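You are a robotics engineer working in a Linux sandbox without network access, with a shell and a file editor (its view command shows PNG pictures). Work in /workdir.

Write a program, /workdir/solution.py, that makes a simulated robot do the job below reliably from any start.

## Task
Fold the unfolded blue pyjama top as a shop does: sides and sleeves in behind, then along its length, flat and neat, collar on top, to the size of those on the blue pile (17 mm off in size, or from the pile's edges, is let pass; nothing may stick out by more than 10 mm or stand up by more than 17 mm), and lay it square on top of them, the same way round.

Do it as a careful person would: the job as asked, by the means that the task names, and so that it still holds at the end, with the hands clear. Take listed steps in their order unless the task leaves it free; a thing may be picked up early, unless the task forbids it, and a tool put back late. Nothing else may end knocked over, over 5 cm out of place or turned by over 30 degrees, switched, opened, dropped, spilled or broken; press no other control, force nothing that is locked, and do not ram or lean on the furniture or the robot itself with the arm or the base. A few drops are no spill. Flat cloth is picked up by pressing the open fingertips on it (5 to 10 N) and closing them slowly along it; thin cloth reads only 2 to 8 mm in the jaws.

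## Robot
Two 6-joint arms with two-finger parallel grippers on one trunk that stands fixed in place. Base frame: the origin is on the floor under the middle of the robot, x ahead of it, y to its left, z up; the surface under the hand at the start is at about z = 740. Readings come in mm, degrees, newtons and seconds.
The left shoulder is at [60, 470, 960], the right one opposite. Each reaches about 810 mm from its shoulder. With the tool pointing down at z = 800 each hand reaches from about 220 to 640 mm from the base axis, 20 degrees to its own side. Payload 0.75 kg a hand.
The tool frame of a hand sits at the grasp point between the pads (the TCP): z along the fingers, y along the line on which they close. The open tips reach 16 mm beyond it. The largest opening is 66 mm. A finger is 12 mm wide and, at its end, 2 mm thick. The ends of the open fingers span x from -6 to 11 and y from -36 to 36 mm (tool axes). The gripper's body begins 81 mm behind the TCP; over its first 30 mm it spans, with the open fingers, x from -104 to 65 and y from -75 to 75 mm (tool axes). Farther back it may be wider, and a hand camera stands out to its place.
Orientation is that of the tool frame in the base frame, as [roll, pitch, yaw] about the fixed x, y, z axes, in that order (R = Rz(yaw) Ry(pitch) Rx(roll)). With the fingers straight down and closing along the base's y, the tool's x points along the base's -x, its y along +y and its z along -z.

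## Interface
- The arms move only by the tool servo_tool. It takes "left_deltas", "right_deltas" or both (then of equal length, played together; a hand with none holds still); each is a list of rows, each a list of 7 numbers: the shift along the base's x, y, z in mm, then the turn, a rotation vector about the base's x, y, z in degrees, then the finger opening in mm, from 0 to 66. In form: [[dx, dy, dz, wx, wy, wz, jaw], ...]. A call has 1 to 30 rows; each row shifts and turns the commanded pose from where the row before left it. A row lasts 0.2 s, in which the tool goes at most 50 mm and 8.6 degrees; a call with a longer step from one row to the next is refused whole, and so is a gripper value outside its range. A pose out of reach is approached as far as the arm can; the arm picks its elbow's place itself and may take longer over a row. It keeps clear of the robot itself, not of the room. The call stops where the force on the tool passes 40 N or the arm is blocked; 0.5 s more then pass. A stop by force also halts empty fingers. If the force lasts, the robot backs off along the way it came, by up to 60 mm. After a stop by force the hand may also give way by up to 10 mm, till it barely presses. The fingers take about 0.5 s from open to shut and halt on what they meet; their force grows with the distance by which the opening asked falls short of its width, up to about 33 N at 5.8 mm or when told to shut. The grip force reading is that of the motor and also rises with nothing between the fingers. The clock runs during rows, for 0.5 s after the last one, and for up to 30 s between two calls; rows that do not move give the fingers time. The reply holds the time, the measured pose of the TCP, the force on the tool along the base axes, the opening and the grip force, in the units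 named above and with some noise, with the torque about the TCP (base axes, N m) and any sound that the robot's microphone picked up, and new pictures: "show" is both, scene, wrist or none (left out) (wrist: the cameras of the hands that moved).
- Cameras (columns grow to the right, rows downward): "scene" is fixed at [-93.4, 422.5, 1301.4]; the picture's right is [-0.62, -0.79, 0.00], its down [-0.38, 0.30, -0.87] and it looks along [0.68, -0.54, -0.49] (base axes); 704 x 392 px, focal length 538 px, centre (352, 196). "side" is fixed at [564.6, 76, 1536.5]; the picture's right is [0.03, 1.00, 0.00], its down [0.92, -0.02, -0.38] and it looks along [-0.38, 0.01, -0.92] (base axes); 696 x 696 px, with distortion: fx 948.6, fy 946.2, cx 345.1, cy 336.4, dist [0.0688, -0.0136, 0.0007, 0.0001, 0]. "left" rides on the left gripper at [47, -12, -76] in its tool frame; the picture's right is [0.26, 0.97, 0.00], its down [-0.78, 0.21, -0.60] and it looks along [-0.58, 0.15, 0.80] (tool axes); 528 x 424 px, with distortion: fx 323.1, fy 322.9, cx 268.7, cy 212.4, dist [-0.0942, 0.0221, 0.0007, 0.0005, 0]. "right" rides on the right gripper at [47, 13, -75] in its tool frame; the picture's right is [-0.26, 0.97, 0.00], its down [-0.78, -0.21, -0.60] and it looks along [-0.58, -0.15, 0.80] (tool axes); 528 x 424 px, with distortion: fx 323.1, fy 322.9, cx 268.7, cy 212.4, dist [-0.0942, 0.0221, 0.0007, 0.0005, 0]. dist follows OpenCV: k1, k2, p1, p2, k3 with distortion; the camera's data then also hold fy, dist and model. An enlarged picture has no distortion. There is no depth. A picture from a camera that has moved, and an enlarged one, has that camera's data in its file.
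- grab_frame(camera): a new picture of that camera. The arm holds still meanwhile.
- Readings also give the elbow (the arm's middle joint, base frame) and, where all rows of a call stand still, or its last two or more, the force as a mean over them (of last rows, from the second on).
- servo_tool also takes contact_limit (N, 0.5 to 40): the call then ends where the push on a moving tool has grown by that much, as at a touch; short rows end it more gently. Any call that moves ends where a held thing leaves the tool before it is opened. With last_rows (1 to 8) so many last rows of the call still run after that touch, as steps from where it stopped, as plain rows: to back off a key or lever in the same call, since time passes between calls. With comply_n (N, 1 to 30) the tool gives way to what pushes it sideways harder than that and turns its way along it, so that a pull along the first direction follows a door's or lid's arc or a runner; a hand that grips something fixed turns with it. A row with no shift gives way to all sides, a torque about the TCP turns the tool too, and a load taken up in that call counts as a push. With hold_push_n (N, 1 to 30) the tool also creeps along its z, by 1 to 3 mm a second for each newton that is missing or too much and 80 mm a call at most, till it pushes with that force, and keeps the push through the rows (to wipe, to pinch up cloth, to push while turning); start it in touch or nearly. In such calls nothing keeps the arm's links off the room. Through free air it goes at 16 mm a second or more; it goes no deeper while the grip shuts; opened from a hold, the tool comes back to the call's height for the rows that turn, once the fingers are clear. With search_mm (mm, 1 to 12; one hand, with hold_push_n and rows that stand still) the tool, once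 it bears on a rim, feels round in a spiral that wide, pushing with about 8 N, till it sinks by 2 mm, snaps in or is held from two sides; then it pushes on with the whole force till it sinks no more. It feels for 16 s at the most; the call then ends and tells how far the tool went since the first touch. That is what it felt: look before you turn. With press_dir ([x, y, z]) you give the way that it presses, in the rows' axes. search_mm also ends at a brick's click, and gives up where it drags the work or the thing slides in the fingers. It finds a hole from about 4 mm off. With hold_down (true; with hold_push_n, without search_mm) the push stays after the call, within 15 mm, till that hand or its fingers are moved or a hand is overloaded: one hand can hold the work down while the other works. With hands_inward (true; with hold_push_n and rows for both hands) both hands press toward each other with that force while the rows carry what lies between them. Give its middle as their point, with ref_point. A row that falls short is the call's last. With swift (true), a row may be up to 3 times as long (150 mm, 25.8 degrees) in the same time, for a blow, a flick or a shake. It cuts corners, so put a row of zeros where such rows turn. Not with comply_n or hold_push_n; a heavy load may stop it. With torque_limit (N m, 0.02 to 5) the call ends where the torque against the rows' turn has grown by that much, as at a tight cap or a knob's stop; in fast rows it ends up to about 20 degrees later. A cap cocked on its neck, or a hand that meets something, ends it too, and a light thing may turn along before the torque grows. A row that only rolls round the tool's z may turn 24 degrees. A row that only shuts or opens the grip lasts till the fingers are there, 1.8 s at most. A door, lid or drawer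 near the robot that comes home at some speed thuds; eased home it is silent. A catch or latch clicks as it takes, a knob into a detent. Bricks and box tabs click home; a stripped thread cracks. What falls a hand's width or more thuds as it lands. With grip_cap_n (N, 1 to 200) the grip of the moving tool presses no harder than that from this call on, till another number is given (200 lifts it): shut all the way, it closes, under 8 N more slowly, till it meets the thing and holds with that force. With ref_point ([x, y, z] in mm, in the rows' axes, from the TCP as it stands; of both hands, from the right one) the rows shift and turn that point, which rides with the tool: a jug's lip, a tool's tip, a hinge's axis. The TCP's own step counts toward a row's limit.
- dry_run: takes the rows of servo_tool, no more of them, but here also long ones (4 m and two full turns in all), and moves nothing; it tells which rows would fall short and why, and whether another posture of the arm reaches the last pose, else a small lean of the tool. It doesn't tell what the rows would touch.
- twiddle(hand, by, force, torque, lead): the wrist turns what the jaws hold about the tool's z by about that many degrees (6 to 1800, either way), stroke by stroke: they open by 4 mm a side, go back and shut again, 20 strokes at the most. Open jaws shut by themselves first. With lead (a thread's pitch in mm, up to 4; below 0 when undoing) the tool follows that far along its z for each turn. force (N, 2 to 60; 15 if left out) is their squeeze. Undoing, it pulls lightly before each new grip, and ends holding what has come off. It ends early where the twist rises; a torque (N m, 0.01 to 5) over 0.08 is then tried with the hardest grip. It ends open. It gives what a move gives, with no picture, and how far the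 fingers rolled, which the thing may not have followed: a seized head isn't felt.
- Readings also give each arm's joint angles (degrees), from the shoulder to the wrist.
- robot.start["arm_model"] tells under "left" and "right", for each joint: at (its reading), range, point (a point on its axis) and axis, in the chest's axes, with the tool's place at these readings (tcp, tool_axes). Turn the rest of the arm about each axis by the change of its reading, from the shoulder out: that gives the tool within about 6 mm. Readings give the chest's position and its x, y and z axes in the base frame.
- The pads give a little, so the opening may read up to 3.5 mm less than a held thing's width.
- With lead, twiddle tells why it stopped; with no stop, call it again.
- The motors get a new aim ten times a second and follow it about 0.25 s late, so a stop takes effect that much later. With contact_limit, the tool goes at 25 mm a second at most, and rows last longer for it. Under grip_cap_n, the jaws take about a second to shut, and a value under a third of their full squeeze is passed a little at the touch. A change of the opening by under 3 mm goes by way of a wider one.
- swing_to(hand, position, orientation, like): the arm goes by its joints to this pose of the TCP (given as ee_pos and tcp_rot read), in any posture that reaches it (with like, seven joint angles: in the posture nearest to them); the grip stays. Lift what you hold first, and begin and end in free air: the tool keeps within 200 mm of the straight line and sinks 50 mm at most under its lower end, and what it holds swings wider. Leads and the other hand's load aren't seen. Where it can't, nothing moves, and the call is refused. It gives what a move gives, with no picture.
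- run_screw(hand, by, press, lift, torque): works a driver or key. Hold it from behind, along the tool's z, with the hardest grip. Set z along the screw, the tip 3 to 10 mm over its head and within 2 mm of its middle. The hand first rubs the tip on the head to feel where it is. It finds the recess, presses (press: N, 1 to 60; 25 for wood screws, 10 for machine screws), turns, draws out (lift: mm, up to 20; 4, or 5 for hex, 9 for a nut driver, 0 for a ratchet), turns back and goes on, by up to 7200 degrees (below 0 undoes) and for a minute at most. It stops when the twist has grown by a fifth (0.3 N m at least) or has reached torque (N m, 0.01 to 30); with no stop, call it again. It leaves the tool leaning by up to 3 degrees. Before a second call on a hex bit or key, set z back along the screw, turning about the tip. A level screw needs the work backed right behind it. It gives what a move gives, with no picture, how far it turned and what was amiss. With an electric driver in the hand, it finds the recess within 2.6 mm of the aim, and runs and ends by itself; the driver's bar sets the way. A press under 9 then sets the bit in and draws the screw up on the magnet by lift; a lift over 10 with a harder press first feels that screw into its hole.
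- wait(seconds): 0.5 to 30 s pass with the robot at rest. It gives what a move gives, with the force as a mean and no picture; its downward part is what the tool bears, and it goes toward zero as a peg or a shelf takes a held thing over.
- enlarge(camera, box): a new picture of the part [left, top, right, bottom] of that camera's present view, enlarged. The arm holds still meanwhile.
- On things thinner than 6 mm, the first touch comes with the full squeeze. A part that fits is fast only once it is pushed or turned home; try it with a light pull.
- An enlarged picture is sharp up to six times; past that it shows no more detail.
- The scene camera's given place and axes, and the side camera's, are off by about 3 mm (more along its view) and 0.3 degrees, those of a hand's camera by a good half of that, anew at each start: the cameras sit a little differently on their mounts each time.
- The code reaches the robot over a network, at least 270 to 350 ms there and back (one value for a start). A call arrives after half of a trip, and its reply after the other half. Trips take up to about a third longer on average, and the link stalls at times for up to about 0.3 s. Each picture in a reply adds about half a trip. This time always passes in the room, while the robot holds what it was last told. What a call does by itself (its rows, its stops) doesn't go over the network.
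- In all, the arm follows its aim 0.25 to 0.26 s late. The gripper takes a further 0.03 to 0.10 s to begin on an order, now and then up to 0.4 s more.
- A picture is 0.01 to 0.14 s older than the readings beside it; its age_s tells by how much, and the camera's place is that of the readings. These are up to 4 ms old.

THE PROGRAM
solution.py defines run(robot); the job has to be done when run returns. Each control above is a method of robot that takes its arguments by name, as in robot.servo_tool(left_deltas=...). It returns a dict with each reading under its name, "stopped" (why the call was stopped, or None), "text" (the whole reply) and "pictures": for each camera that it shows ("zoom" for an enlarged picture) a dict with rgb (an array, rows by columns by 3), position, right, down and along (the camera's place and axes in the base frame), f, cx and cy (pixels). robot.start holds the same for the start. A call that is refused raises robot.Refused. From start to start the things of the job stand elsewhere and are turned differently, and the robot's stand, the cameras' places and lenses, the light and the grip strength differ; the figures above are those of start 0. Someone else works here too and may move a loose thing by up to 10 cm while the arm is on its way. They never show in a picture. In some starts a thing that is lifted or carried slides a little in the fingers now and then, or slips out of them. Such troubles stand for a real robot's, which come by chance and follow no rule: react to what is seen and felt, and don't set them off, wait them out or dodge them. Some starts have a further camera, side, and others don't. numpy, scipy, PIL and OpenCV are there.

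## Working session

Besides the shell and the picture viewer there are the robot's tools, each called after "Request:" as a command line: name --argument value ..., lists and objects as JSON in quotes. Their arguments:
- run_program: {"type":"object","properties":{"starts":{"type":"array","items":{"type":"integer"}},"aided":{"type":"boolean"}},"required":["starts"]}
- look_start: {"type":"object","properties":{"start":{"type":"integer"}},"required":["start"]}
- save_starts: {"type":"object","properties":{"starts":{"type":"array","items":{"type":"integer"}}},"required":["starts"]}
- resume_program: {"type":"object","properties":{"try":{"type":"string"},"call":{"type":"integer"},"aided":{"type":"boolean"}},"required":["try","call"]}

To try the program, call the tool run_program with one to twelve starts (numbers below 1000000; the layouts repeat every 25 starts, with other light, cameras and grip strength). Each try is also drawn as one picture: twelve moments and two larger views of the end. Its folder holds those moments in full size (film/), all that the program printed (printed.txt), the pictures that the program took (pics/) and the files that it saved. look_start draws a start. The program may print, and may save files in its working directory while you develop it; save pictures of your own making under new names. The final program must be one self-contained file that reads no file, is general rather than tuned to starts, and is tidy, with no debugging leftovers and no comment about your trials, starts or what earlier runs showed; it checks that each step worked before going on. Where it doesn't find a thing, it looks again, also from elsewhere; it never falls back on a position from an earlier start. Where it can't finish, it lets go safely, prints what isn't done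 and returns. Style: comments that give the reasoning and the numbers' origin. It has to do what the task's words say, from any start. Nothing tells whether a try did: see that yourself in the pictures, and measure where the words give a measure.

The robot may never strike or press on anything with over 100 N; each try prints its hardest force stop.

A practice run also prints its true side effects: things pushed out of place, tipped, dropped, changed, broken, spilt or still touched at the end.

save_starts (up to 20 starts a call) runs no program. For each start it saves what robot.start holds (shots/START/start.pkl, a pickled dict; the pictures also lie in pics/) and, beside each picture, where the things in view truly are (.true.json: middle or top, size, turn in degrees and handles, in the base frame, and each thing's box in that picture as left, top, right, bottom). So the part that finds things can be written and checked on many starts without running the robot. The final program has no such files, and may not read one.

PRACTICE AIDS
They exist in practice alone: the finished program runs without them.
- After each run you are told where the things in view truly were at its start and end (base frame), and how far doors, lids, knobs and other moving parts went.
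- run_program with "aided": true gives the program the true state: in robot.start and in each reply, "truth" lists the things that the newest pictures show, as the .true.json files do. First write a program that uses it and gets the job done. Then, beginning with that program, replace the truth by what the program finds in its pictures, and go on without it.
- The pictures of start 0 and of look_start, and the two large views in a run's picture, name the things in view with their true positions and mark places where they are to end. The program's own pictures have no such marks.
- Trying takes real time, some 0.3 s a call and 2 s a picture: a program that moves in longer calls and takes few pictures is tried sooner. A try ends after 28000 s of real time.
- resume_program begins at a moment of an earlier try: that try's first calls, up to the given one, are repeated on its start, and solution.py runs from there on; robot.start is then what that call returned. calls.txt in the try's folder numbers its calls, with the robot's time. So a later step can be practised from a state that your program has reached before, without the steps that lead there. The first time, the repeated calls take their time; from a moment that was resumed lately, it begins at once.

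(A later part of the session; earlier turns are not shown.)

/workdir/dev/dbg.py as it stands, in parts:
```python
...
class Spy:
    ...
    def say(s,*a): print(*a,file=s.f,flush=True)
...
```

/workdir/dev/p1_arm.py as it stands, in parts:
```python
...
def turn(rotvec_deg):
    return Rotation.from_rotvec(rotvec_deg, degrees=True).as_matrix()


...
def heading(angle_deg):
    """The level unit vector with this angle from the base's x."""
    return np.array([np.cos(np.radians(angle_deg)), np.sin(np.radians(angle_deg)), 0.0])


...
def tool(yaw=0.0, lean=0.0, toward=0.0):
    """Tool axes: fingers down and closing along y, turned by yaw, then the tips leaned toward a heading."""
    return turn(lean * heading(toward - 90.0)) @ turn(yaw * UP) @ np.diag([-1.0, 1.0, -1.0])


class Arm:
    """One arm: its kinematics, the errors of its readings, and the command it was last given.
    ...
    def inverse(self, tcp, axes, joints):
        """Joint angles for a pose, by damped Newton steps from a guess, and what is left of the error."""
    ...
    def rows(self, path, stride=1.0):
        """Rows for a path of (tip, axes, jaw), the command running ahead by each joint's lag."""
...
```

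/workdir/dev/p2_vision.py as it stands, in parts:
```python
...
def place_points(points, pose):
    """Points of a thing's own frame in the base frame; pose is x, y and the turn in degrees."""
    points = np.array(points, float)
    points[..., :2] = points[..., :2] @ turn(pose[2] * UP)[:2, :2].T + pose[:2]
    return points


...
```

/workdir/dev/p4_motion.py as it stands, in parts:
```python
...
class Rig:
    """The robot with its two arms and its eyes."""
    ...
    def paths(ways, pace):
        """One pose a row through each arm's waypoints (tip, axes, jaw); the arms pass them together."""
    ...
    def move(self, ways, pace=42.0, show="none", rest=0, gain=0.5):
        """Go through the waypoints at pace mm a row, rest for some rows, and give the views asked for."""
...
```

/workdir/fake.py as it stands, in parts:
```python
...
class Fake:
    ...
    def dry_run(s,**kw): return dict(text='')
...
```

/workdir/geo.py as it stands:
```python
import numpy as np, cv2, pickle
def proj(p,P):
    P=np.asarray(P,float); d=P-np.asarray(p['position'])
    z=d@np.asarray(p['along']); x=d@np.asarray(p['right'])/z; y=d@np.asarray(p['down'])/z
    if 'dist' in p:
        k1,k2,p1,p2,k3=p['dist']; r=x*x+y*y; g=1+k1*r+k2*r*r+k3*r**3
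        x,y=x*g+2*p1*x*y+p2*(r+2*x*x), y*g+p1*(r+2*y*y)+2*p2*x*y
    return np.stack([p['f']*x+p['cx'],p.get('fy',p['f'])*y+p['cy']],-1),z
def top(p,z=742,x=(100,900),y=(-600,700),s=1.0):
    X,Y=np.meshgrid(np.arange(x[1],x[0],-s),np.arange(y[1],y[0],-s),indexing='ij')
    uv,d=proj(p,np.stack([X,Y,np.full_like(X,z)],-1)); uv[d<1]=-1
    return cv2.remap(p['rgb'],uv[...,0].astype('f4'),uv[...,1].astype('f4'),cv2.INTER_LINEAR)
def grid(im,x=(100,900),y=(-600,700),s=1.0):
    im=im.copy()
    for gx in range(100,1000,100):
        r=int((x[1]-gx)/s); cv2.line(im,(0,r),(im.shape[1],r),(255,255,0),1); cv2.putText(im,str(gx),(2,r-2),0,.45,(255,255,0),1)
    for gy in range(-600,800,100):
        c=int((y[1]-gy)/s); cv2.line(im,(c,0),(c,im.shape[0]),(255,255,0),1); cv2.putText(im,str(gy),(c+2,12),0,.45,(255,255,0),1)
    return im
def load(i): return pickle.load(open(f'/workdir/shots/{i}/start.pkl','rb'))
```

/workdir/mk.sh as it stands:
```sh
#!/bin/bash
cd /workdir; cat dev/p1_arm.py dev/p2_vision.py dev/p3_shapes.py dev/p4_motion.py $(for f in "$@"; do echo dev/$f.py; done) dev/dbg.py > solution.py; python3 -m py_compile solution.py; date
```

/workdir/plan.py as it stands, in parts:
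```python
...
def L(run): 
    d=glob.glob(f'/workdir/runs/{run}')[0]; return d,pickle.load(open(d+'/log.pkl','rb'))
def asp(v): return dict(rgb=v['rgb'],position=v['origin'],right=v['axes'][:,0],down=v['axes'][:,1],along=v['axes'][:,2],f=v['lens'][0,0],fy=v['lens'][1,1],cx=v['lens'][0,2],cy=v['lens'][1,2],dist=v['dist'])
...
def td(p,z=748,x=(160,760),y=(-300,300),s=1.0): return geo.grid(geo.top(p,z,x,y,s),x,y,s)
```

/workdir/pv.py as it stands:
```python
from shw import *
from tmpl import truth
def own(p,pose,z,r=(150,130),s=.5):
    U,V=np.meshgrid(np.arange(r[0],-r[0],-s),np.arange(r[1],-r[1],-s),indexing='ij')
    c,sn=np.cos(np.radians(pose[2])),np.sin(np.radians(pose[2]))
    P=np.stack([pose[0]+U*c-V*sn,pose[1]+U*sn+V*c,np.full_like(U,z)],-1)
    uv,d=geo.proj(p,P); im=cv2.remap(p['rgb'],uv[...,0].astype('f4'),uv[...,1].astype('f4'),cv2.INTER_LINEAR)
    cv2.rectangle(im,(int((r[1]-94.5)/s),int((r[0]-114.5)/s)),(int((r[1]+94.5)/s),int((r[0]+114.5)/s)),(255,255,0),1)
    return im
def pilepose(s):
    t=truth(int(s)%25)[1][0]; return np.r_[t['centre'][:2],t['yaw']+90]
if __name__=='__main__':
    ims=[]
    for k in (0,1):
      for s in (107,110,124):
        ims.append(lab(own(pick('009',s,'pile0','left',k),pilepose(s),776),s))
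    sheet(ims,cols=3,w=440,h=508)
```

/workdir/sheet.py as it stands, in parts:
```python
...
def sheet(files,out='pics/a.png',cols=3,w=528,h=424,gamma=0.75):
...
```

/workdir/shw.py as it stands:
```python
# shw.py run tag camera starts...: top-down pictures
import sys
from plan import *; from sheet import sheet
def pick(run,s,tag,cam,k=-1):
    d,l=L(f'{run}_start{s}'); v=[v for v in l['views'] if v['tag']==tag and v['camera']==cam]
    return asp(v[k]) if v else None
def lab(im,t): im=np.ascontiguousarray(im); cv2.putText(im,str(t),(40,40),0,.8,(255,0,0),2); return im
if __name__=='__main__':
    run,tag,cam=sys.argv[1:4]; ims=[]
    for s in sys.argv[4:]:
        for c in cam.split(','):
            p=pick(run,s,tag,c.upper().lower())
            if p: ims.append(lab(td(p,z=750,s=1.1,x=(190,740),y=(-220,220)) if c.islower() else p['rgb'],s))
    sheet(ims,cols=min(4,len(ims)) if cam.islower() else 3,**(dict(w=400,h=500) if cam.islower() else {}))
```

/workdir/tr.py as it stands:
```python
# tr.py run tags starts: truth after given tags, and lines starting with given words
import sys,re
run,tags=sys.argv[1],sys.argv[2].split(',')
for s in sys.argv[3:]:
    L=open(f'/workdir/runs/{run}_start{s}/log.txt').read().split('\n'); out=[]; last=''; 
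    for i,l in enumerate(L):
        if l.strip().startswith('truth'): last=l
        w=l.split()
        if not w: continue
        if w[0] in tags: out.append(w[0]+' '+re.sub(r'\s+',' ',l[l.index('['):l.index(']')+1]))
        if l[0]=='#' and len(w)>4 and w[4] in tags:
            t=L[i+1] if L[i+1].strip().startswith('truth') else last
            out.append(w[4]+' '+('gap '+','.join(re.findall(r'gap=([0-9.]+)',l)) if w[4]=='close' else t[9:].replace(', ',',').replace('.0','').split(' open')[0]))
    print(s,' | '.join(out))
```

```bash
cd /workdir; sed -n 24,32p runs/015_start224/calls.txt | cut -c1-400; cat runs/015_start224/printed.txt | head; cat runs/011_start120/log.txt | cut -c1-250 | sed -n 30,100p
```

```text
24 55.0 s grab_frame
25 59.3 s servo_tool
26 60.8 s servo_tool
27 62.4 s servo_tool
28 64.6 s servo_tool
29 66.5 s servo_tool
30 68.3 s servo_tool
31 69.9 s servo_tool
32 71.2 s servo_tool
   truth [[682, 102, 754], [677, -98, 748], [330, 11, 757], [348, -40, 788]] neck [257.0, -20.0, 742.0] top 798.0 open 0.59
#18 42.9s rt625 fold_sides over2 | l [330.1 -69.7 760.5] e=[-1.6  0.3  2.4] F=[ 0.  -0.3  1.1] gap=2.5
   truth [[674, 72, 748], [676, -98, 748], [326, 6, 756], [325, -68, 762]] neck [257.0, -20.0, 742.0] top 772.0 open 0.54
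#19 44.4s rt647 fold_sides open | l [331.4 -77.8 756. ] e=[-0.4  4.2 -2.1] F=[-3.5  7.9  0.7] gap=30.5
   truth [[674, 73, 747], [676, -98, 748], [326, 9, 755], [343, -76, 759]] neck [257.0, -20.0, 742.0] top 766.0 open 0.55
#20 47.5s rt660 fold_sides up | l [338.4 212.3 919. ] e=[ 8.4 -7.7 19. ] F=[ 3.5 -2.7 -1.2] gap=66.1
   truth [[674, 73, 747], [676, -98, 748], [326, 9, 755], [344, -76, 760]] neck [257.0, -20.0, 742.0] top 766.0 open 0.55
#21 49.1s rt664 survey survey1 | l [ 334.9  182.5 1033.6] e=[ 4.9 -7.5 13.6] F=[-1.4  0.7 -2.8] gap=66.1 | r [ 333.8 -184.4 1029. ] e=[3.8 5.6 9. ] F=[-1.9 -1.4 -2.4] gap=66.1
strip [692.  -14.4   0.8 101.   90.9  89.6  93.7  93.2  93.6] [0.3 2.3 0.3 2.4 1.4 0.8 2.4 1.3 0.8] 716 1.6519718325422454
#23 54.9s rt673 half hover2 | l [263.3  68.4 793.7] e=[-2.   8.8  1.4] F=[ 0.2 -0.2  0.8] gap=40.9 | r [ 265.3 -112.6  794.6] e=[-3.9 -8.1  2.2] F=[0.8 0.6 1.9] gap=40.9
#24 56.9s rt675 pinch down | l [266.7  62.9 763.3] e=[1.4 3.3 2.3] F=[-0.1 -0.8  0.4] gap=40.9 | r [ 270.9 -109.2  763.4] e=[ 1.7 -4.6  2.3] F=[-0.1  0.9  1.9] gap=40.9
#25 60.0s rt716 pinch press | l [264.6  64.1 742. ] e=[ -0.7   4.4 -19. ] F=[-3.3 10.1 11.6] gap=41.4 | r [ 268.7 -109.4  742.2] e=[ -0.5  -4.9 -18.8] F=[-2.5 -4.5 12. ] gap=41.4
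#26 62.0s rt770 pinch close | l [283.   54.9 741.9] e=[18.4 -9.1 -0. ] F=[-3.6  4.1  9.4] gap=3.4 | r [287.5 -99.3 743.1] e=[18.8 10.2  0.9] F=[-3.2 -2.8  9.4] gap=3.9
   truth [[671, 69, 747], [671, -96, 747], [323, 8, 755], [342, -75, 759]] neck [257.0, -21.0, 747.0] top 766.0 open 0.52
#27 64.8s rt859 half raise | l [211.   56.  860.9] e=[-5.8  2.6  0.8] F=[ 1.1 -3.7 -2.3] gap=3.1 | r [ 212.9 -100.5  864.1] e=[-6.1 -0.8  4. ] F=[ 0.9  2.9 -2.3] gap=3.9
   truth [[563, 55, 747], [557, -111, 747], [234, 7, 813], [255, -73, 816]] neck [184.0, -17.0, 862.0] top 875.0 open 0.48
hem [567.6 -33.8  -4.2] [568.  -16.2   0.8] [1.2 0.7 0.4] 65 [ 1 31  0  0  0  0  0  0  0  0  0  0 15  1 17]
#29 68.7s rt981 half flip | l [502.8  46.3 774.3] e=[ -3.5   0.8 -10.7] F=[-6.1  4.   1.3] gap=3.1 | r [ 490.5 -108.   772.9] e=[ -4.7  -0.7 -12.1] F=[-4.3 -2.2  0.9] gap=3.9
   truth [[576, 54, 747], [567, -112, 747], [458, -1, 758], [430, -38, 745]] neck [484.0, -28.0, 795.0] top 807.0 open 0.3
#30 70.7s rt1043 half lay | l [511.4  44.4 766.6] e=[ 1.  -0.9 -1.5] F=[-0.9 -1.1  0.8] gap=3.1 | r [ 499.8 -106.6  766.7] e=[ 0.6  0.9 -1.4] F=[ 0.  -0.3  0.1] gap=3.9
   truth [[581, 53, 747], [572, -111, 747], [465, -3, 757], [436, -39, 745]] neck [493.0, -29.0, 791.0] top 800.0 open 0.29
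#31 72.3s rt1081 half open2 | l [510.  45. 765.] e=[-0.3 -0.2 -3.1] F=[ 4.3 -3.8 -0.3] gap=40.3 | r [ 498.4 -107.3  766.5] e=[-0.8  0.3 -1.6] F=[-4.3 -2.7  0.1] gap=39.8
   truth [[581, 51, 747], [572, -111, 747], [464, -2, 757], [436, -38, 745]] neck [470.0, -28.0, 780.0] top 800.0 open 0.3
#32 74.2s rt1108 half up2 | l [518.9  42.5 825.8] e=[ 0.6 -2.1 -2.3] F=[-2.4  0.9 -1.8] gap=40.3 | r [ 507.6 -106.5  820.5] e=[ 0.4  1.6 -7.5] F=[-0.2  0.1 -1.9] gap=39.8
   truth [[582, 51, 747], [572, -112, 747], [464, -2, 757], [436, -38, 745]] neck [502.0, -34.0, 780.0] top 798.0 open 0.3
#33 79.0s rt1129 survey survey2 | l [ 331.5  183.9 1027.8] e=[ 1.5 -6.1  7.8] F=[ 3.2 -2.2  1.1] gap=66.1 | r [ 333.2 -182.7 1028.6] e=[3.2 7.3 8.6] F=[4.  2.5 0.8] gap=65.8
packet [466.1 -25.8  -2.5 225.1 191.4] [0.2 0.2 0.1 0.5 0.3] 444
#35 82.8s rt1137 carry hover3 | l [470.1  64.8 801.4] e=[-4.7  4.8 -2.9] F=[ 1.2 -0.7  2. ] gap=52.1 | r [ 279.9 -297.3 1010.1] e=[-0.1  2.7 10.1] F=[1.8 1.6 1.4] gap=65.8
#36 84.8s rt1149 pinch down | l [472.4  62.7 762.6] e=[-2.4  2.6  0.1] F=[ 1.4 -0.8  1.1] gap=52.1
#37 87.5s rt1205 pinch press | l [472.2  63.4 748.1] e=[ -2.6   3.3 -14.4] F=[-6.8  5.9  9. ] gap=52.1
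#38 89.4s rt1267 pinch close | l [478.3  38.4 745.1] e=[  6.1 -25.   -3. ] F=[-2.5  4.8  9.5] gap=6.7
   truth [[585, 48, 747], [574, -116, 747], [469, -7, 755], [438, -37, 745]] neck [536.0, -36.0, 746.0] top 781.0 open 0.29
#39 91.2s rt1321 carry hang | l [471.   40.2 823.6] e=[ -2.9   0.6 -11.4] F=[-0.3  0.5 -1.6] gap=6.2
   truth [[572, 65, 782], [573, -87, 747], [466, 5, 785], [439, -18, 747]] neck [530.0, -10.0, 753.0] top 836.0 open 0.26
#40 94.3s rt1407 carry bring | l [327.7 308.  879.7] e=[ 0.3  0.2 19.7] F=[ 2.8 -0.7 -1.6] gap=6.2
   truth [[415, 341, 814], [436, 228, 747], [320, 280, 829], [301, 279, 778]] neck [386.0, 287.0, 795.0] top 890.0 open 0.2
#41 96.9s rt1477 carry lay3 | l [329.  454.7 816. ] e=[-6.   1.4  9.9] F=[1.5 0.6 1.7] gap=6.2
   truth [[432, 424, 788], [432, 286, 782], [320, 401, 802], [297, 360, 786]] neck [390.0, 373.0, 787.0] top 827.0 open 0.29
#42 99.0s rt1527 carry open3 | l [331.2 474.  815.9] e=[-4.8  0.7  9.8] F=[-3.2 -1.5  0.2] gap=49.6
   truth [[433, 425, 789], [432, 286, 781], [320, 398, 798], [297, 360, 786]] neck [391.0, 371.0, 787.0] top 824.0 open 0.3
#43 100.6s rt1529 carry up3 | l [340.2 484.4 881.5] e=[ 3.6 -0.9  5.4] F=[ 0.1  0.  -2.9] gap=49.6
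#44 103.0s rt1534 pile_views pile1 | l [ 334.8  344.8 1116.2] e=[ 19.9 -13.7  -3.8] F=[-3.6  1.1 -2.5] gap=65.5
#45 105.3s rt1538 pile_views pile1 | l [270.2 371.5 936.9] e=[-5.3  0.8  6.9] F=[ 3.  -1.6  1.5] gap=65.5
```

View /workdir/runs/015_start224/film.png

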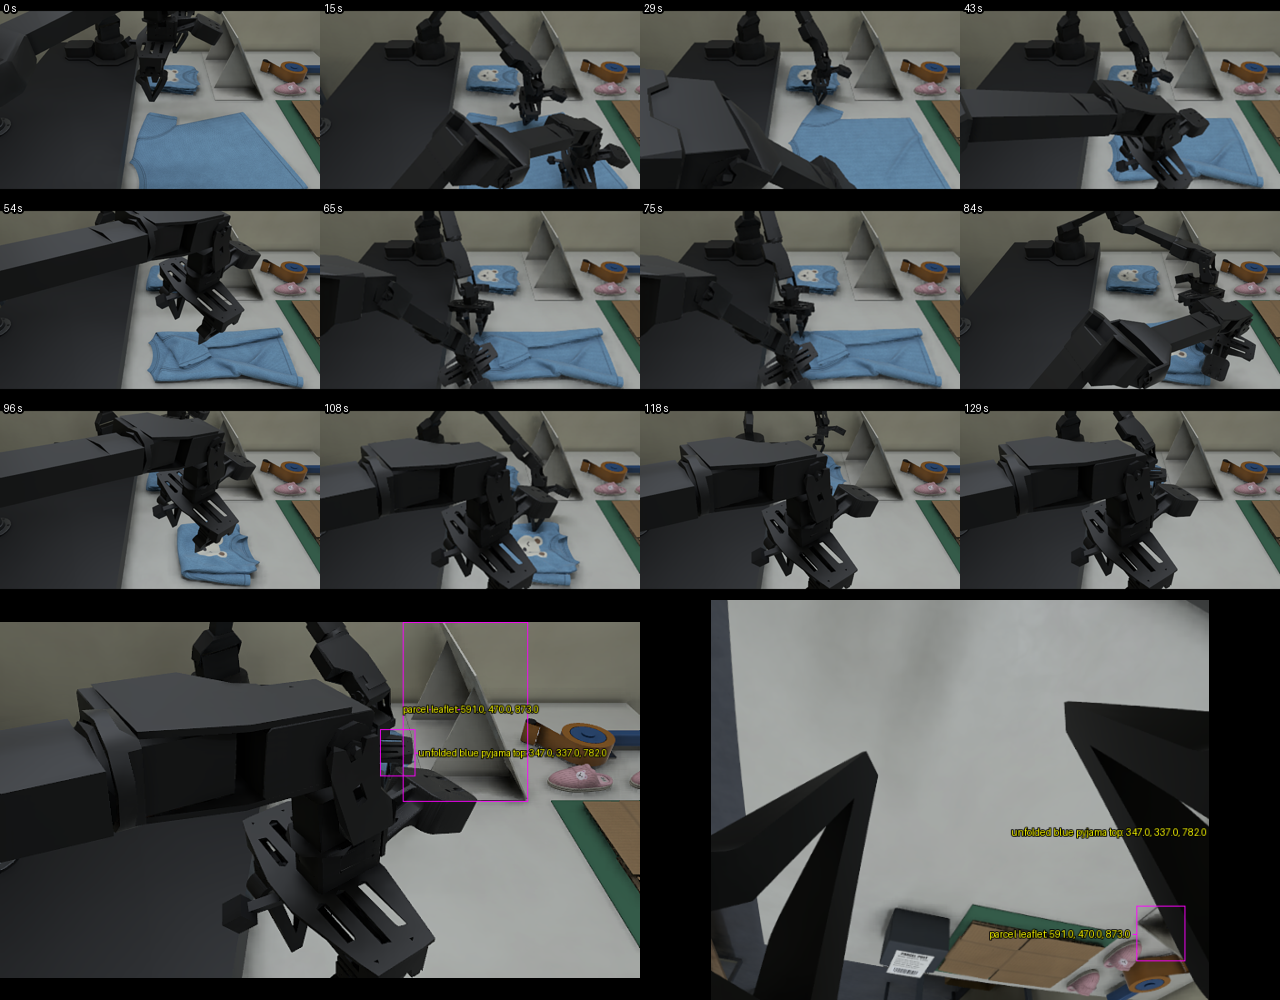

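```bash
cd /workdir; cat > dev/t2.py <<'E'

def P(*a): return np.array(a,float)
def main(robot):
    rig=Rig(robot)
    def hand(a,pitch,lean,twist): return turn(pitch*heading(-90))@tool(a.side*(90-twist),lean,-a.side*90)
    rig.move({a:[(P(300,a.side*90,860),hand(a,9,15,25),40)] for a in rig.arms},rest=1)
    for cfg in ((9,15,25),(10,17,15),(0,15,25),(5,15,15),(9,10,15),(14,15,15),(9,15,0)):
        for a in rig.arms:
            res=[]
            for x in (245,255,265,275,285):
                import copy
                b=copy.deepcopy(a); rows=b.rows(Rig.paths({b:[(P(x,a.side*80,800),hand(a,*cfg),40),(P(x,a.side*80,736),hand(a,*cfg),40)]},20)[b])
                t=robot.dry_run(**{a.name+'_deltas':rows})['text']
                SPY.say(cfg,a.name,x,t.replace('\n',' ')[:230])
def_run=1
E
./mk.sh t2
```

```text
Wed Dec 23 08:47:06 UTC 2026
```

Request:
run_program --starts '[224]'

```text
start 224: the program ran to its end; ended at 29 s after 71 calls; force stops 0; side effects: none; picture: runs/016_start224/film.png
truly, at the start (base frame, mm): unfolded blue pyjama top middle [410.0, -38.0, 742.0], its own corners (two of the hem, then the upper outer ends) [[586.0, 187.0, 742.0], [679.0, -132.0, 742.0], [371.0, -312.0, 743.0], [229.0, 172.0, 743.0]], the middle of its top edge [215.0, -95.0, 742.0], 100% lying open; folded blue pyjama top middle [336.0, 388.0, 771.0], turned -93.0 degrees; folded blue pyjama top middle [335.0, 388.0, 750.0], turned -96.0 degrees
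truly, at the end (base frame, mm): unfolded blue pyjama top middle [410.0, -38.0, 742.0], its own corners (two of the hem, then the upper outer ends) [[586.0, 187.0, 742.0], [679.0, -132.0, 742.0], [371.0, -312.0, 743.0], [229.0, 172.0, 743.0]], the middle of its top edge [215.0, -95.0, 742.0], 100% lying open; folded blue pyjama top middle [336.0, 388.0, 771.0], turned -93.0 degrees; folded blue pyjama top middle [335.0, 388.0, 750.0], turned -96.0 degrees
```

```bash
cd /workdir; cut -c1-260 runs/016_start224/log.txt | awk 'NR<14 || /left/' | cut -c1-200 | head -50
```

```text
#1 3.2s rt3 main  | l [298.7  89.4 858.5] e=[-1.3 -0.6 -1.5] F=[ 0.4 -0.5  1.4] gap=40.0 | r [300.  -88.7 859.7] e=[ 0.   1.3 -0.3] F=[ 0.1 -0.6  1.3] gap=40.0
(9, 15, 25) left 245 left hand would fall short: row 7, 8, 9 (row 7: the arm would meet the robot's body; short by 5.0 mm and 0.0 degrees; no clear posture reaches the last pose from here; it does wit
(9, 15, 25) left 255 left hand would fall short: row 7, 8 (row 7: the arm would meet the robot's body; short by 16.0 mm and 0.0 degrees; no clear posture reaches the last pose from here; it does with 
(9, 15, 25) left 265 left hand would fall short: row 7, 8 (row 7: the arm would meet the robot's body; short by 9.0 mm and 0.0 degrees; no clear posture reaches the last pose from here; it does with t
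(9, 15, 25) left 275 every row is in reach
(9, 15, 25) left 285 every row is in reach
(9, 15, 25) right 245 right hand would fall short: row 7, 8, 9 (row 7: the arm would meet the robot's body; short by 6.0 mm and 0.0 degrees; no clear posture reaches the last pose from here; it does w
(9, 15, 25) right 255 right hand would fall short: row 7, 8 (row 7: the arm would meet the robot's body; short by 16.0 mm and 0.0 degrees; no clear posture reaches the last pose from here; it does wit
(9, 15, 25) right 265 right hand would fall short: row 7, 8 (row 7: the arm would meet the robot's body; short by 6.0 mm and 0.0 degrees; no clear posture reaches the last pose from here; it does with
(9, 15, 25) right 275 every row is in reach
(9, 15, 25) right 285 every row is in reach
(10, 17, 15) left 245 left hand would fall short: row 7, 8, 9 (row 7: the arm would meet the robot's body; short by 6.0 mm and 0.0 degrees; no clear posture reaches the last pose from here; it does wi
(10, 17, 15) left 255 left hand would fall short: row 6, 7, 8 (row 6: the arm would meet the robot's body; short by 6.0 mm and 0.0 degrees; no clear posture reaches the last pose from here; it does wi
(10, 17, 15) left 265 left hand would fall short: row 7, 8 (row 7: the arm would meet the robot's body; short by 15.0 mm and 0.0 degrees; no clear posture reaches the last pose from here; it does with
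(10, 17, 15) left 275 every row is in reach
(10, 17, 15) left 285 every row is in reach
(0, 15, 25) left 245 left hand would fall short: row 8, 9 (row 8: the arm would meet the robot's body; short by 4.0 mm and 0.0 degrees; no clear posture reaches the last pose from here; it does with t
(0, 15, 25) left 255 every row is in reach
(0, 15, 25) left 265 every row is in reach
(0, 15, 25) left 275 every row is in reach
(0, 15, 25) left 285 every row is in reach
(5, 15, 15) left 245 left hand would fall short: row 8, 9 (row 8: the arm would meet the robot's body; short by 14.0 mm and 0.0 degrees; no clear posture reaches the last pose from here; it does with 
(5, 15, 15) left 255 left hand would fall short: row 7, 8 (row 7: the arm would meet the robot's body; short by 9.0 mm and 0.0 degrees; no clear posture reaches the last pose from here; it does with t
(5, 15, 15) left 265 every row is in reach
(5, 15, 15) left 275 every row is in reach
(5, 15, 15) left 285 every row is in reach
(9, 10, 15) left 245 left hand would fall short: row 8, 9 (row 8: the arm would meet the robot's body; short by 14.0 mm and 0.0 degrees; no clear posture reaches the last pose from here; it does with 
(9, 10, 15) left 255 left hand would fall short: row 7, 8 (row 7: the arm would meet the robot's body; short by 15.0 mm and 0.0 degrees; no clear posture reaches the last pose from here; it does with 
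(9, 10, 15) left 265 left hand would fall short: row 7, 8 (row 7: the arm would meet the robot's body; short by 10.0 mm and 0.0 degrees; no clear posture reaches the last pose from here; it does with 
(9, 10, 15) left 275 every row is in reach
(9, 10, 15) left 285 every row is in reach
(14, 15, 15) left 245 left hand would fall short: row 7, 8, 9 (row 7: the arm would meet the robot's body; short by 12.0 mm and 0.0 degrees; no clear posture reaches the last pose from here; it does w
(14, 15, 15) left 255 left hand would fall short: row 6, 7, 8 (row 6: the arm would meet the robot's body; short by 10.0 mm and 0.0 degrees; no clear posture reaches the last pose from here; it does w
(14, 15, 15) left 265 left hand would fall short: row 6, 7, 8 (row 6: the arm would meet the robot's body; short by 6.0 mm and 0.0 degrees; no clear posture reaches the last pose from here; it does wi
(14, 15, 15) left 275 left hand would fall short: row 7, 8 (row 7: the arm would meet the robot's body; short by 8.0 mm and 0.0 degrees; no clear posture reaches the last pose from here; it does with 
(14, 15, 15) left 285 every row is in reach
(9, 15, 0) left 245 left hand would fall short: row 8, 9 (row 8: the arm would meet the robot's body; short by 15.0 mm and 0.0 degrees; no clear posture reaches the last pose from here; it does with t
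(9, 15, 0) left 255 left hand would fall short: row 7, 8 (row 7: the arm would meet the robot's body; short by 15.0 mm and 0.0 degrees; no clear posture reaches the last pose from here; it does with t
(9, 15, 0) left 265 left hand would fall short: row 7, 8 (row 7: the arm would meet the robot's body; short by 13.0 mm and 0.0 degrees; no clear posture reaches the last pose from here; it does with t
(9, 15, 0) left 275 every row is in reach
(9, 15, 0) left 285 every row is in reach
```

```bash
cd /workdir; cat plan.py; cat > mos.py <<'E'
# mos.py: top-down mosaic from all views of a tag (cloth wins over black)
from shw import *
def mosaic(run,s,tag,x=(190,740),y=(-170,170),z=752,sc=1.,cams=('side','left','right'),k=-1):
    d,l=L(f'{run}_start{s}'); vs=[v for v in l['views'] if v['tag']==tag]
    if not vs: return None
    out=None
    for c in cams:
        w=[v for v in vs if v['camera']==c]
        if not w: continue
        im=td(asp(w[k]),z=z,s=sc,x=x,y=y); ok=cv2.erode((cv2.GaussianBlur(im,(0,0),2).max(2)>62).astype('u1'),np.ones((5,5),'u1'))>0
        if out is None: out,have=im.copy(),ok
        else: out[ok&~have]=im[ok&~have]; have|=ok
    return out
if __name__=='__main__':
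    run,tag=sys.argv[1:3]; ims=[]
    for s in sys.argv[3:]:
        m=mosaic(run,s,tag,cams=('left','right','side'))
        if m is not None: ims.append(lab(m,s))
    sheet(ims,cols=min(6,len(ims)),w=300,h=485)
E
python3 mos.py 011 survey1 100 101 102 107 110 114 118 120 123 124; cp pics/a.png pics/b.png; python3 mos.py 015 survey1 200 201 202 207 210 211 214 216 218 220 223 224
```

```text
# top-down pictures from a run's log.pkl
import sys,pickle,glob,json,numpy as np,cv2
import geo
def L(run): 
    d=glob.glob(f'/workdir/runs/{run}')[0]; return d,pickle.load(open(d+'/log.pkl','rb'))
def asp(v): return dict(rgb=v['rgb'],position=v['origin'],right=v['axes'][:,0],down=v['axes'][:,1],along=v['axes'][:,2],f=v['lens'][0,0],fy=v['lens'][1,1],cx=v['lens'][0,2],cy=v['lens'][1,2],dist=v['dist'])
def frompng(f):
    p=json.load(open(f[:-4]+'.json')); p['rgb']=cv2.imread(f)[:,:,::-1].copy(); return p
def td(p,z=748,x=(160,760),y=(-300,300),s=1.0): return geo.grid(geo.top(p,z,x,y,s),x,y,s)
```

View /workdir/pics/b.png

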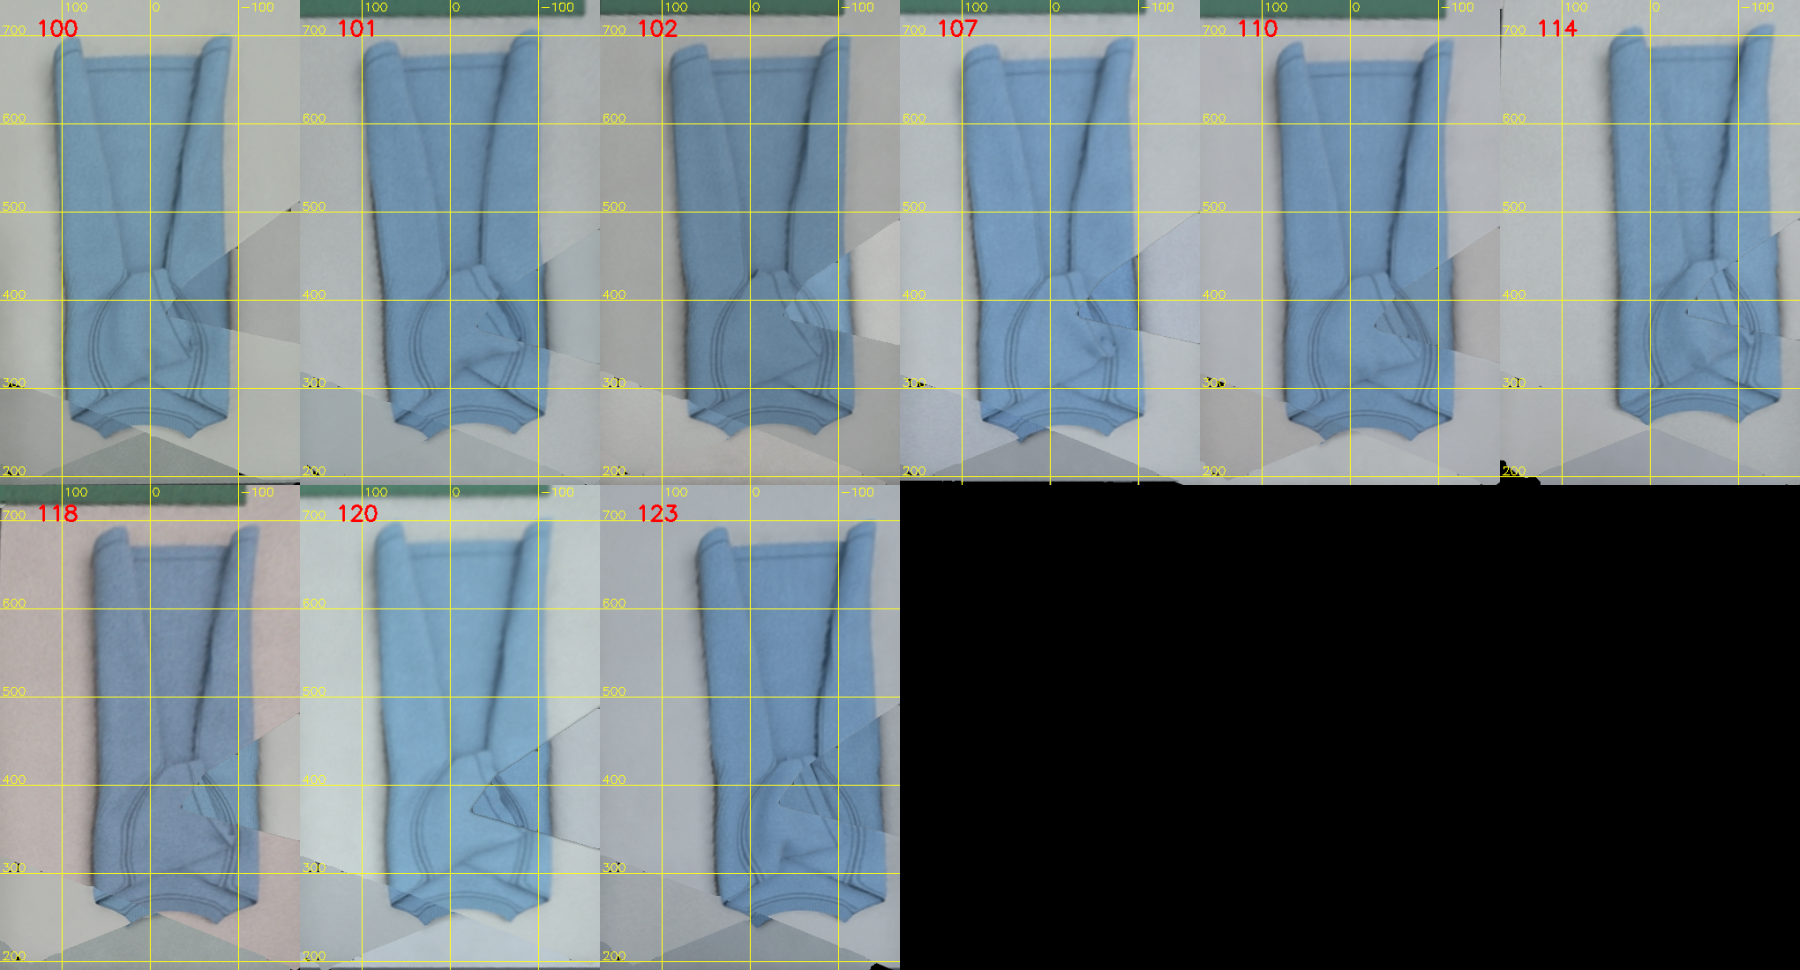

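View /workdir/pics/a.png

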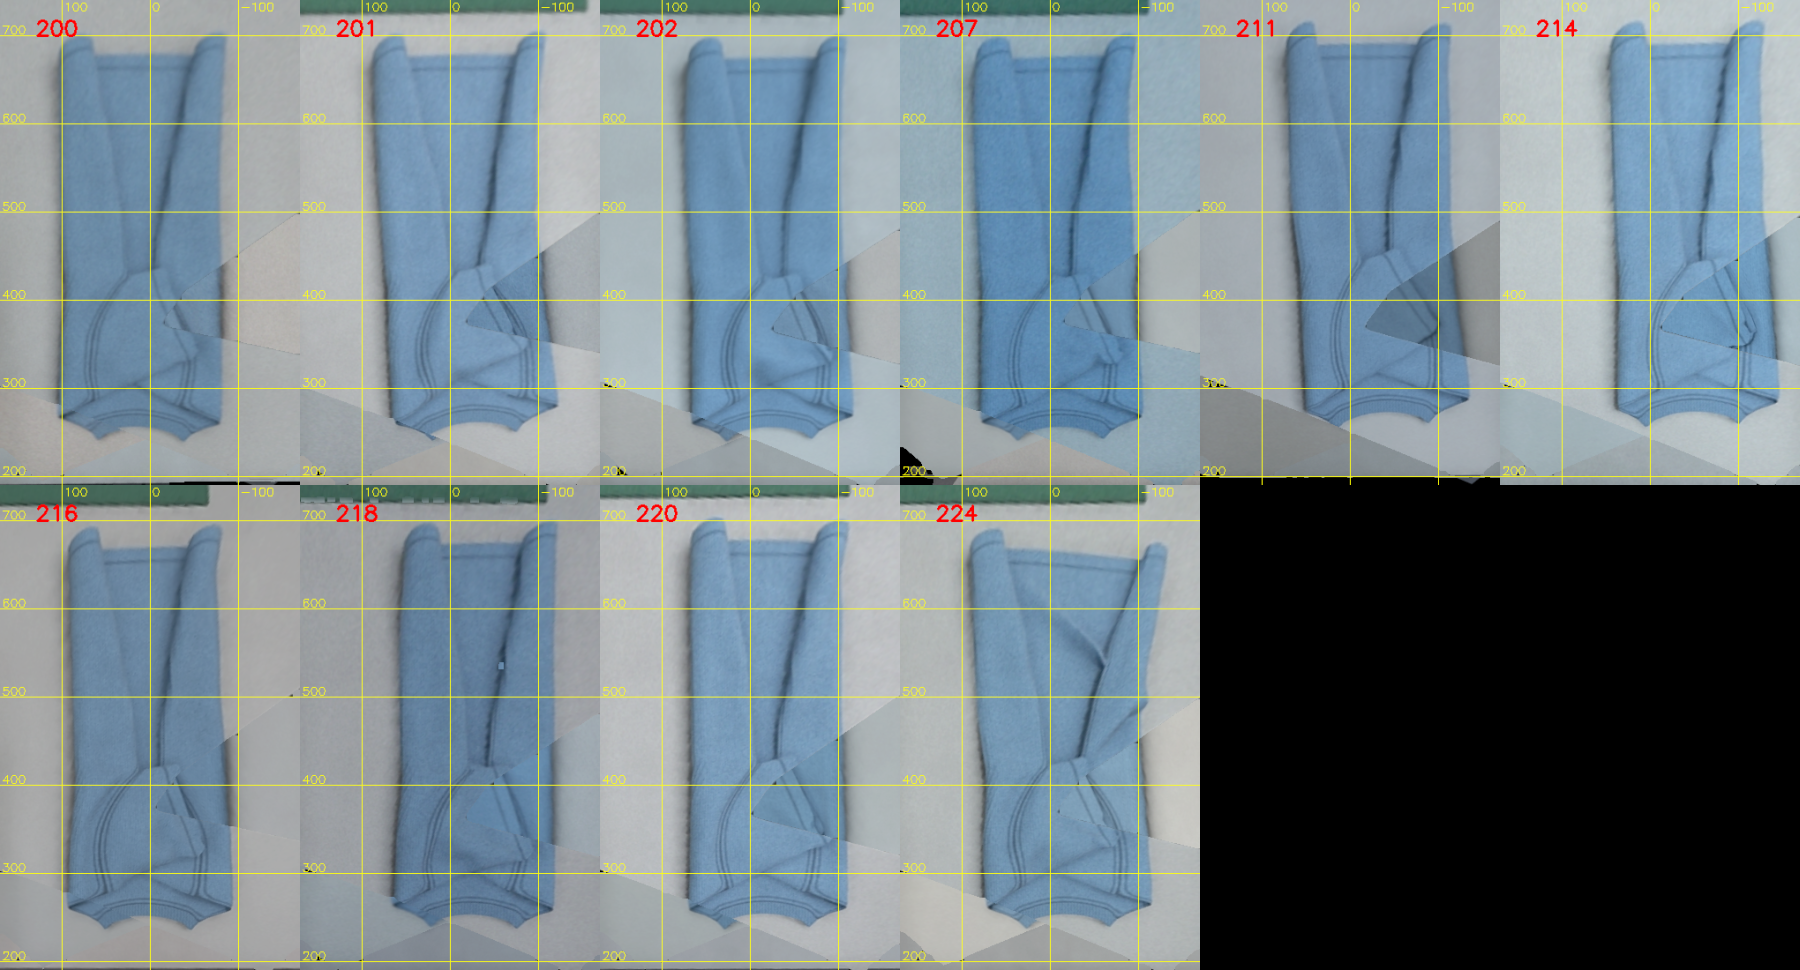

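```bash
cd /workdir; sed -n '/^def half/,/^def carry/p;/^BASE/,/^}/p' dev/e7.py; python3 tr.py 011 close 100 101 102 107 110 114 118 120 123 | sed 's/close gap//g'; python3 - <<'E'
from off import *
from pv import pilepose
import pickle
st=pickle.load(open('shots/0/start.pkl','rb')); a=Arm('left',st); print(a.limits)
for s in range(25):
    p=pilepose(s); out=[]
    for yawadd in (90,-90):
      for lean in (0,15):
        tip=place_points([-95,0,800],p); R=tool(p[2]+yawadd,lean,p[2])
        q=a.joints
        for k in np.linspace(0,1,8):
            t=place_points([120-215*k,0,1010-210*k],p); q,e=a.inverse(t-16*R[:,2],R,q)
        out.append(f'{e:.0f} {q.round().astype(int)}')
    print(s,p.round(),' | '.join(out[:2]),out[2][:3],out[3][:3])
E
```

```text
def half(rig,strip,v):
    T=rig.eyes.table; bite=v['hbite']; w=bite+v['hout']
    def hand(a,yaw,pitch=0,twist=0): return turn(pitch*heading(yaw-90))@tool(yaw+a.side*(90-twist),v["hlean"],yaw-a.side*90)
    g={}; own={}; tp=v['tip']; tw=v['twist']
    for a,hw in ((rig.left,strip[5]),(rig.right,strip[8])): own[a]=P(shoulder_line(hw)+bite,a.side*(hw-v['hin']),T)
    arms=list(own)
    def first(a): return turn(-a.side*tw*UP)@hand(a,strip[2],tp)
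    for a in arms: g[a]=(place_points(own[a],strip),heading(strip[2]+180),first(a))
    SPY.tag='hover2'; rig.move({a:[(grip_pose(*g[a],w)[0]+UP*h,g[a][2],w) for h in (110,50)] for a in arms},show='wrist',rest=1)
    held=pinch(rig,g,w,top=14,force=7)
    if len(held)<len(arms): raise Trouble('pinch 2 failed')
    def at(a,pose,u,z,pitch=0,twist=0): return (place_points([u,own[a][1],T+z],pose),hand(a,pose[2],pitch,twist),0)
    u0=np.mean([o[0] for o in own.values()]); H=v['H']; pt=v['pitch']
    SPY.tag='raise'; V=rig.move({a:[(at(a,strip,u0,35)[0],first(a),0),at(a,strip,u0-v['back']*.5,H*.8,pt,25),at(a,strip,u0-v['back'],H,pt,25)] for a in arms},pace=35,show='both',rest=1)
    rig.grab('side')
    use=np.zeros(15,bool); use[[0,1,12,13,14]]=True
    def hem_outline(n): return strip_outline(np.r_[n,strip[3:]])
    guess=strip[:3]-np.r_[(v['back']+.45*H)*heading(strip[2])[:2],0]
    hem,sd,m=rig.eyes.fit(V,hem_outline,guess,[40,8,2],gates=(60,60,40,20,12,8,5,4),use=use); SPY.say('hem',hem,guess,sd,len(m),np.bincount(m[:,2].astype(int)))
    ue=-(451+u0)-8-v['d']; ur=own_points(np.mean([a.aim[0] for a in arms],axis=0),hem)[0]
    ap=v['apex']
    knots=np.array([(ur,H),(-240,ap),((ue-240)/2+20,45+(ap-45)*.72),(ue-4,45)])
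    arc=np.r_[0,np.cumsum(np.linalg.norm(np.diff(knots,axis=0),axis=1))]
    from scipy.interpolate import CubicSpline
    sp=CubicSpline(arc/arc[-1],knots); ss=np.maximum(1-np.arange(2,-1,-1)*v['step']/arc[-1],.1)
    SPY.tag='flip'; rig.move({a:[at(a,hem,*sp(s),pt*(1-s),25*(1-s)) for s in ss] for a in arms},pace=150,show='both',gain=.7)
    SPY.tag='lay'; rig.move({a:[at(a,hem,ue,v['layz'])] for a in arms},pace=15,show='wrist',rest=1,gain=0)
    d=heading(hem[2]); o=bite+15
    SPY.tag='open2'; rig.move({a:[(a.aim[0]+d*o*v['sweep'],a.aim[1],min(o,66))] for a in arms},pace=8,rest=1,show='wrist',gain=0)
    SPY.tag='up2'; rig.move({a:[(a.aim[0]+d*8+UP*60,a.aim[1],a.jaw)] for a in arms},pace=25)
    return hem
def pile_views(rig,pile,tag):
    a=rig.left; SPY.tag=tag; V=[]
    for p,R in ((place_points([-10,-20,1120],pile),tool(pile[2],-17,pile[2])),(place_points([-50,-10,930],pile),tool(pile[2]))):
        V+=rig.move({a:[(p,R,66)]},show='wrist',rest=1)
    return V
def profile(rig,pose,z,tag):
    SPY.tag=tag; R=tool(pose[2]+90,45,pose[2]+90)
    rig.move({rig.right:[(place_points([0,-260,z+80],pose),R,66),(place_points([0,-230,z],pose),R,66)]},show='wrist',rest=1)
def carry(rig,pk,pile,v):
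BASE=dict(bite=26,hem=690,pu=-170,pv=125,pf=4,vc=91,du=-20,bulge=5,peak=.6,ss=np.arange(1,9)/10,hbite=25,hout=16,hin=15,hlean=17,tip=10,twist=15,H=120,back=70,pitch=18,apex=150,step=140,d=8,layz=28,sweep=.3,
  cbite=35,clean=20,cu=5,cH=150,cH1=110,cpace=25,out=20,way=[(0,108),(45,70),(68,30),(70,24)])
SW=(.2,.5,.8)
DROP80=[(10,108),(55,80)]; DROP110=[(28,110)]; BACK=[(0,108),(50,70),(85,30),(80,16),(62,14)]; WIG=[(0,108),(45,70),(70,30),(70,20,14),(70,16,-14),(70,12,10),(68,10,0)]
VAR={107:dict(),
 118:dict(way=DROP80,out=5,apex=120),
 124:dict(way=DROP110,out=5,ss=SW),
 101:dict(way=BACK,ss=SW,peak=.9,apex=170),
 110:dict(way=WIG,apex=120,tip=13),
 114:dict(cu=25,ss=SW,peak=.45,hbite=30),
 100:dict(cu=25,way=DROP80,out=5,apex=100,hin=22),
 120:dict(cH=120,cH1=95,way=[(10,75),(55,55),(70,24)],tip=6,sweep=0),
 102:dict(cH=120,cH1=95,way=[(10,75),(62,60)],out=5,cu=15,ss=SW,du=-12,vc=90),
 123:dict(way=DROP80,out=5,cbite=45,cu=15,layz=36,hbite=21),
}
100  2.3,2.6 |  0.0,2.8
101  2.8,1.2 |  1.2,3.6 |  5.6
102  2.7,2.1 |  4.2,3.3 |  7.5
107  1.7,2.5 |  4.2,2.5 |  8.0
110  2.7,2.4 |  3.4,3.2 |  7.8
114  2.5,2.2 |  4.7,3.4 |  39.4
118  2.7,2.7 |  3.8,3.4 |  6.8
120  2.5,1.1 |  3.4,3.9 |  6.7
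123  2.7,2.7 |  3.5,2.7 |  8.1
[[-175. -104.    2. -175. -105. -175.]
 [ 175.   70.  178.  175.  126.  175.]]
0 [361. 475.   6.] 0 [  1  -4 150   0  34  97] | 0 [  4 -12 161  -9  16 108] 0 [ 0 [
1 [328. 397.  23.] 0 [ 31  -3 149   0  34 144] | 28 [ 46  -6 155 -30  29 175] 0 [ 0 [
2 [332. 406. -25.] 0 [  7  -7 154   0  34  72] | 0 [  0 -15 164  20  18  47] 0 [ 0 [
3 [356. 378.   8.] 0 [ 28  -1 146   0  35 125] | 0 [ 38  -6 154 -28  23 161] 0 [ 0 [
4 [335. 398.  13.] 0 [ 27  -4 150   0  34 130] | 0 [ 40  -9 158 -30  25 169] 0 [ 0 [
5 [323. 401.  20.] 0 [ 30  -5 151   0  34 140] | 19 [ 45  -8 157 -30  28 175] 0 [ 0 [
6 [356. 394.  -6.] 0 [ 18  -3 149   0  34 102] | 0 [ 22 -10 160 -14  17 120] 0 [ 0 [
7 [326. 400.  15.] 0 [ 28  -5 152   0  34 133] | 0 [ 42 -10 159 -30  26 174] 0 [ 0 [
8 [386. 369.  -7.] 0 [ 21   2 142   0  36 104] | 0 [ 25  -4 153 -15  18 122] 0 [ 0 [
9 [333. 405.  19.] 0 [ 28  -4 150   0  34 137] | 5 [ 41  -8 157 -30  27 175] 0 [ 0 [
10 [343. 382.   1.] 0 [ 25  -4 150   0  34 116] | 0 [ 34 -10 159 -25  20 149] 0 [ 0 [
11 [358. 376.  -6.] 0 [ 22  -2 147   0  35 106] | 0 [ 28  -9 158 -18  18 129] 0 [ 0 [
12 [327. 446. -15.] 0 [  0  -9 156   0  34  75] | 0 [ -7 -18 166  18  18  51] 0 [ 0 [
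13 [342. 403.  -5.] 0 [ 17  -6 152   0  34 102] | 0 [ 22 -13 163 -15  17 121] 0 [ 0 [
14 [348. 359.   4.] 0 [ 31  -1 146   0  35 125] | 0 [ 41  -6 155 -28  23 160] 0 [ 0 [
15 [330. 440.   7.] 0 [ 13  -8 155   0  34 110] | 0 [ 22 -16 165 -22  19 139] 0 [ 0 [
16 [329. 463. -18.] 0 [ -7  -9 155   0  34  65] | 0 [-18 -16 164  25  21  32] 0 [ 0 [
17 [336. 408.  -4.] 0 [ 17  -7 153   0  34 103] | 0 [ 22 -15 164 -16  17 123] 0 [ 0 [
18 [344. 369.   2.] 0 [ 29  -3 148   0  35 121] | 0 [ 39  -8 157 -27  22 155] 0 [ 0 [
19 [394. 370.  -5.] 0 [ 21   3 140   0  37 106] | 0 [ 25  -3 151 -16  19 125] 0 [ 0 [
20 [326. 378.  -3.] 0 [ 27  -7 153   0  34 114] | 0 [ 36 -13 162 -24  20 145] 0 [ 0 [
21 [326. 403.   9.] 0 [ 25  -7 153   0  34 124] | 0 [ 38 -12 161 -29  23 163] 0 [ 0 [
22 [337. 385.   6.] 0 [ 27  -4 150   0  34 123] | 0 [ 38 -10 159 -28  22 160] 0 [ 0 [
23 [355. 349.   3.] 0 [ 32   0 144   0  36 125] | 0 [ 42  -4 153 -27  23 159] 0 [ 0 [
24 [337. 388.  -3.] 0 [ 23  -6 152   0  34 110] | 0 [ 30 -13 162 -22  19 137] 0 [ 0 [
```

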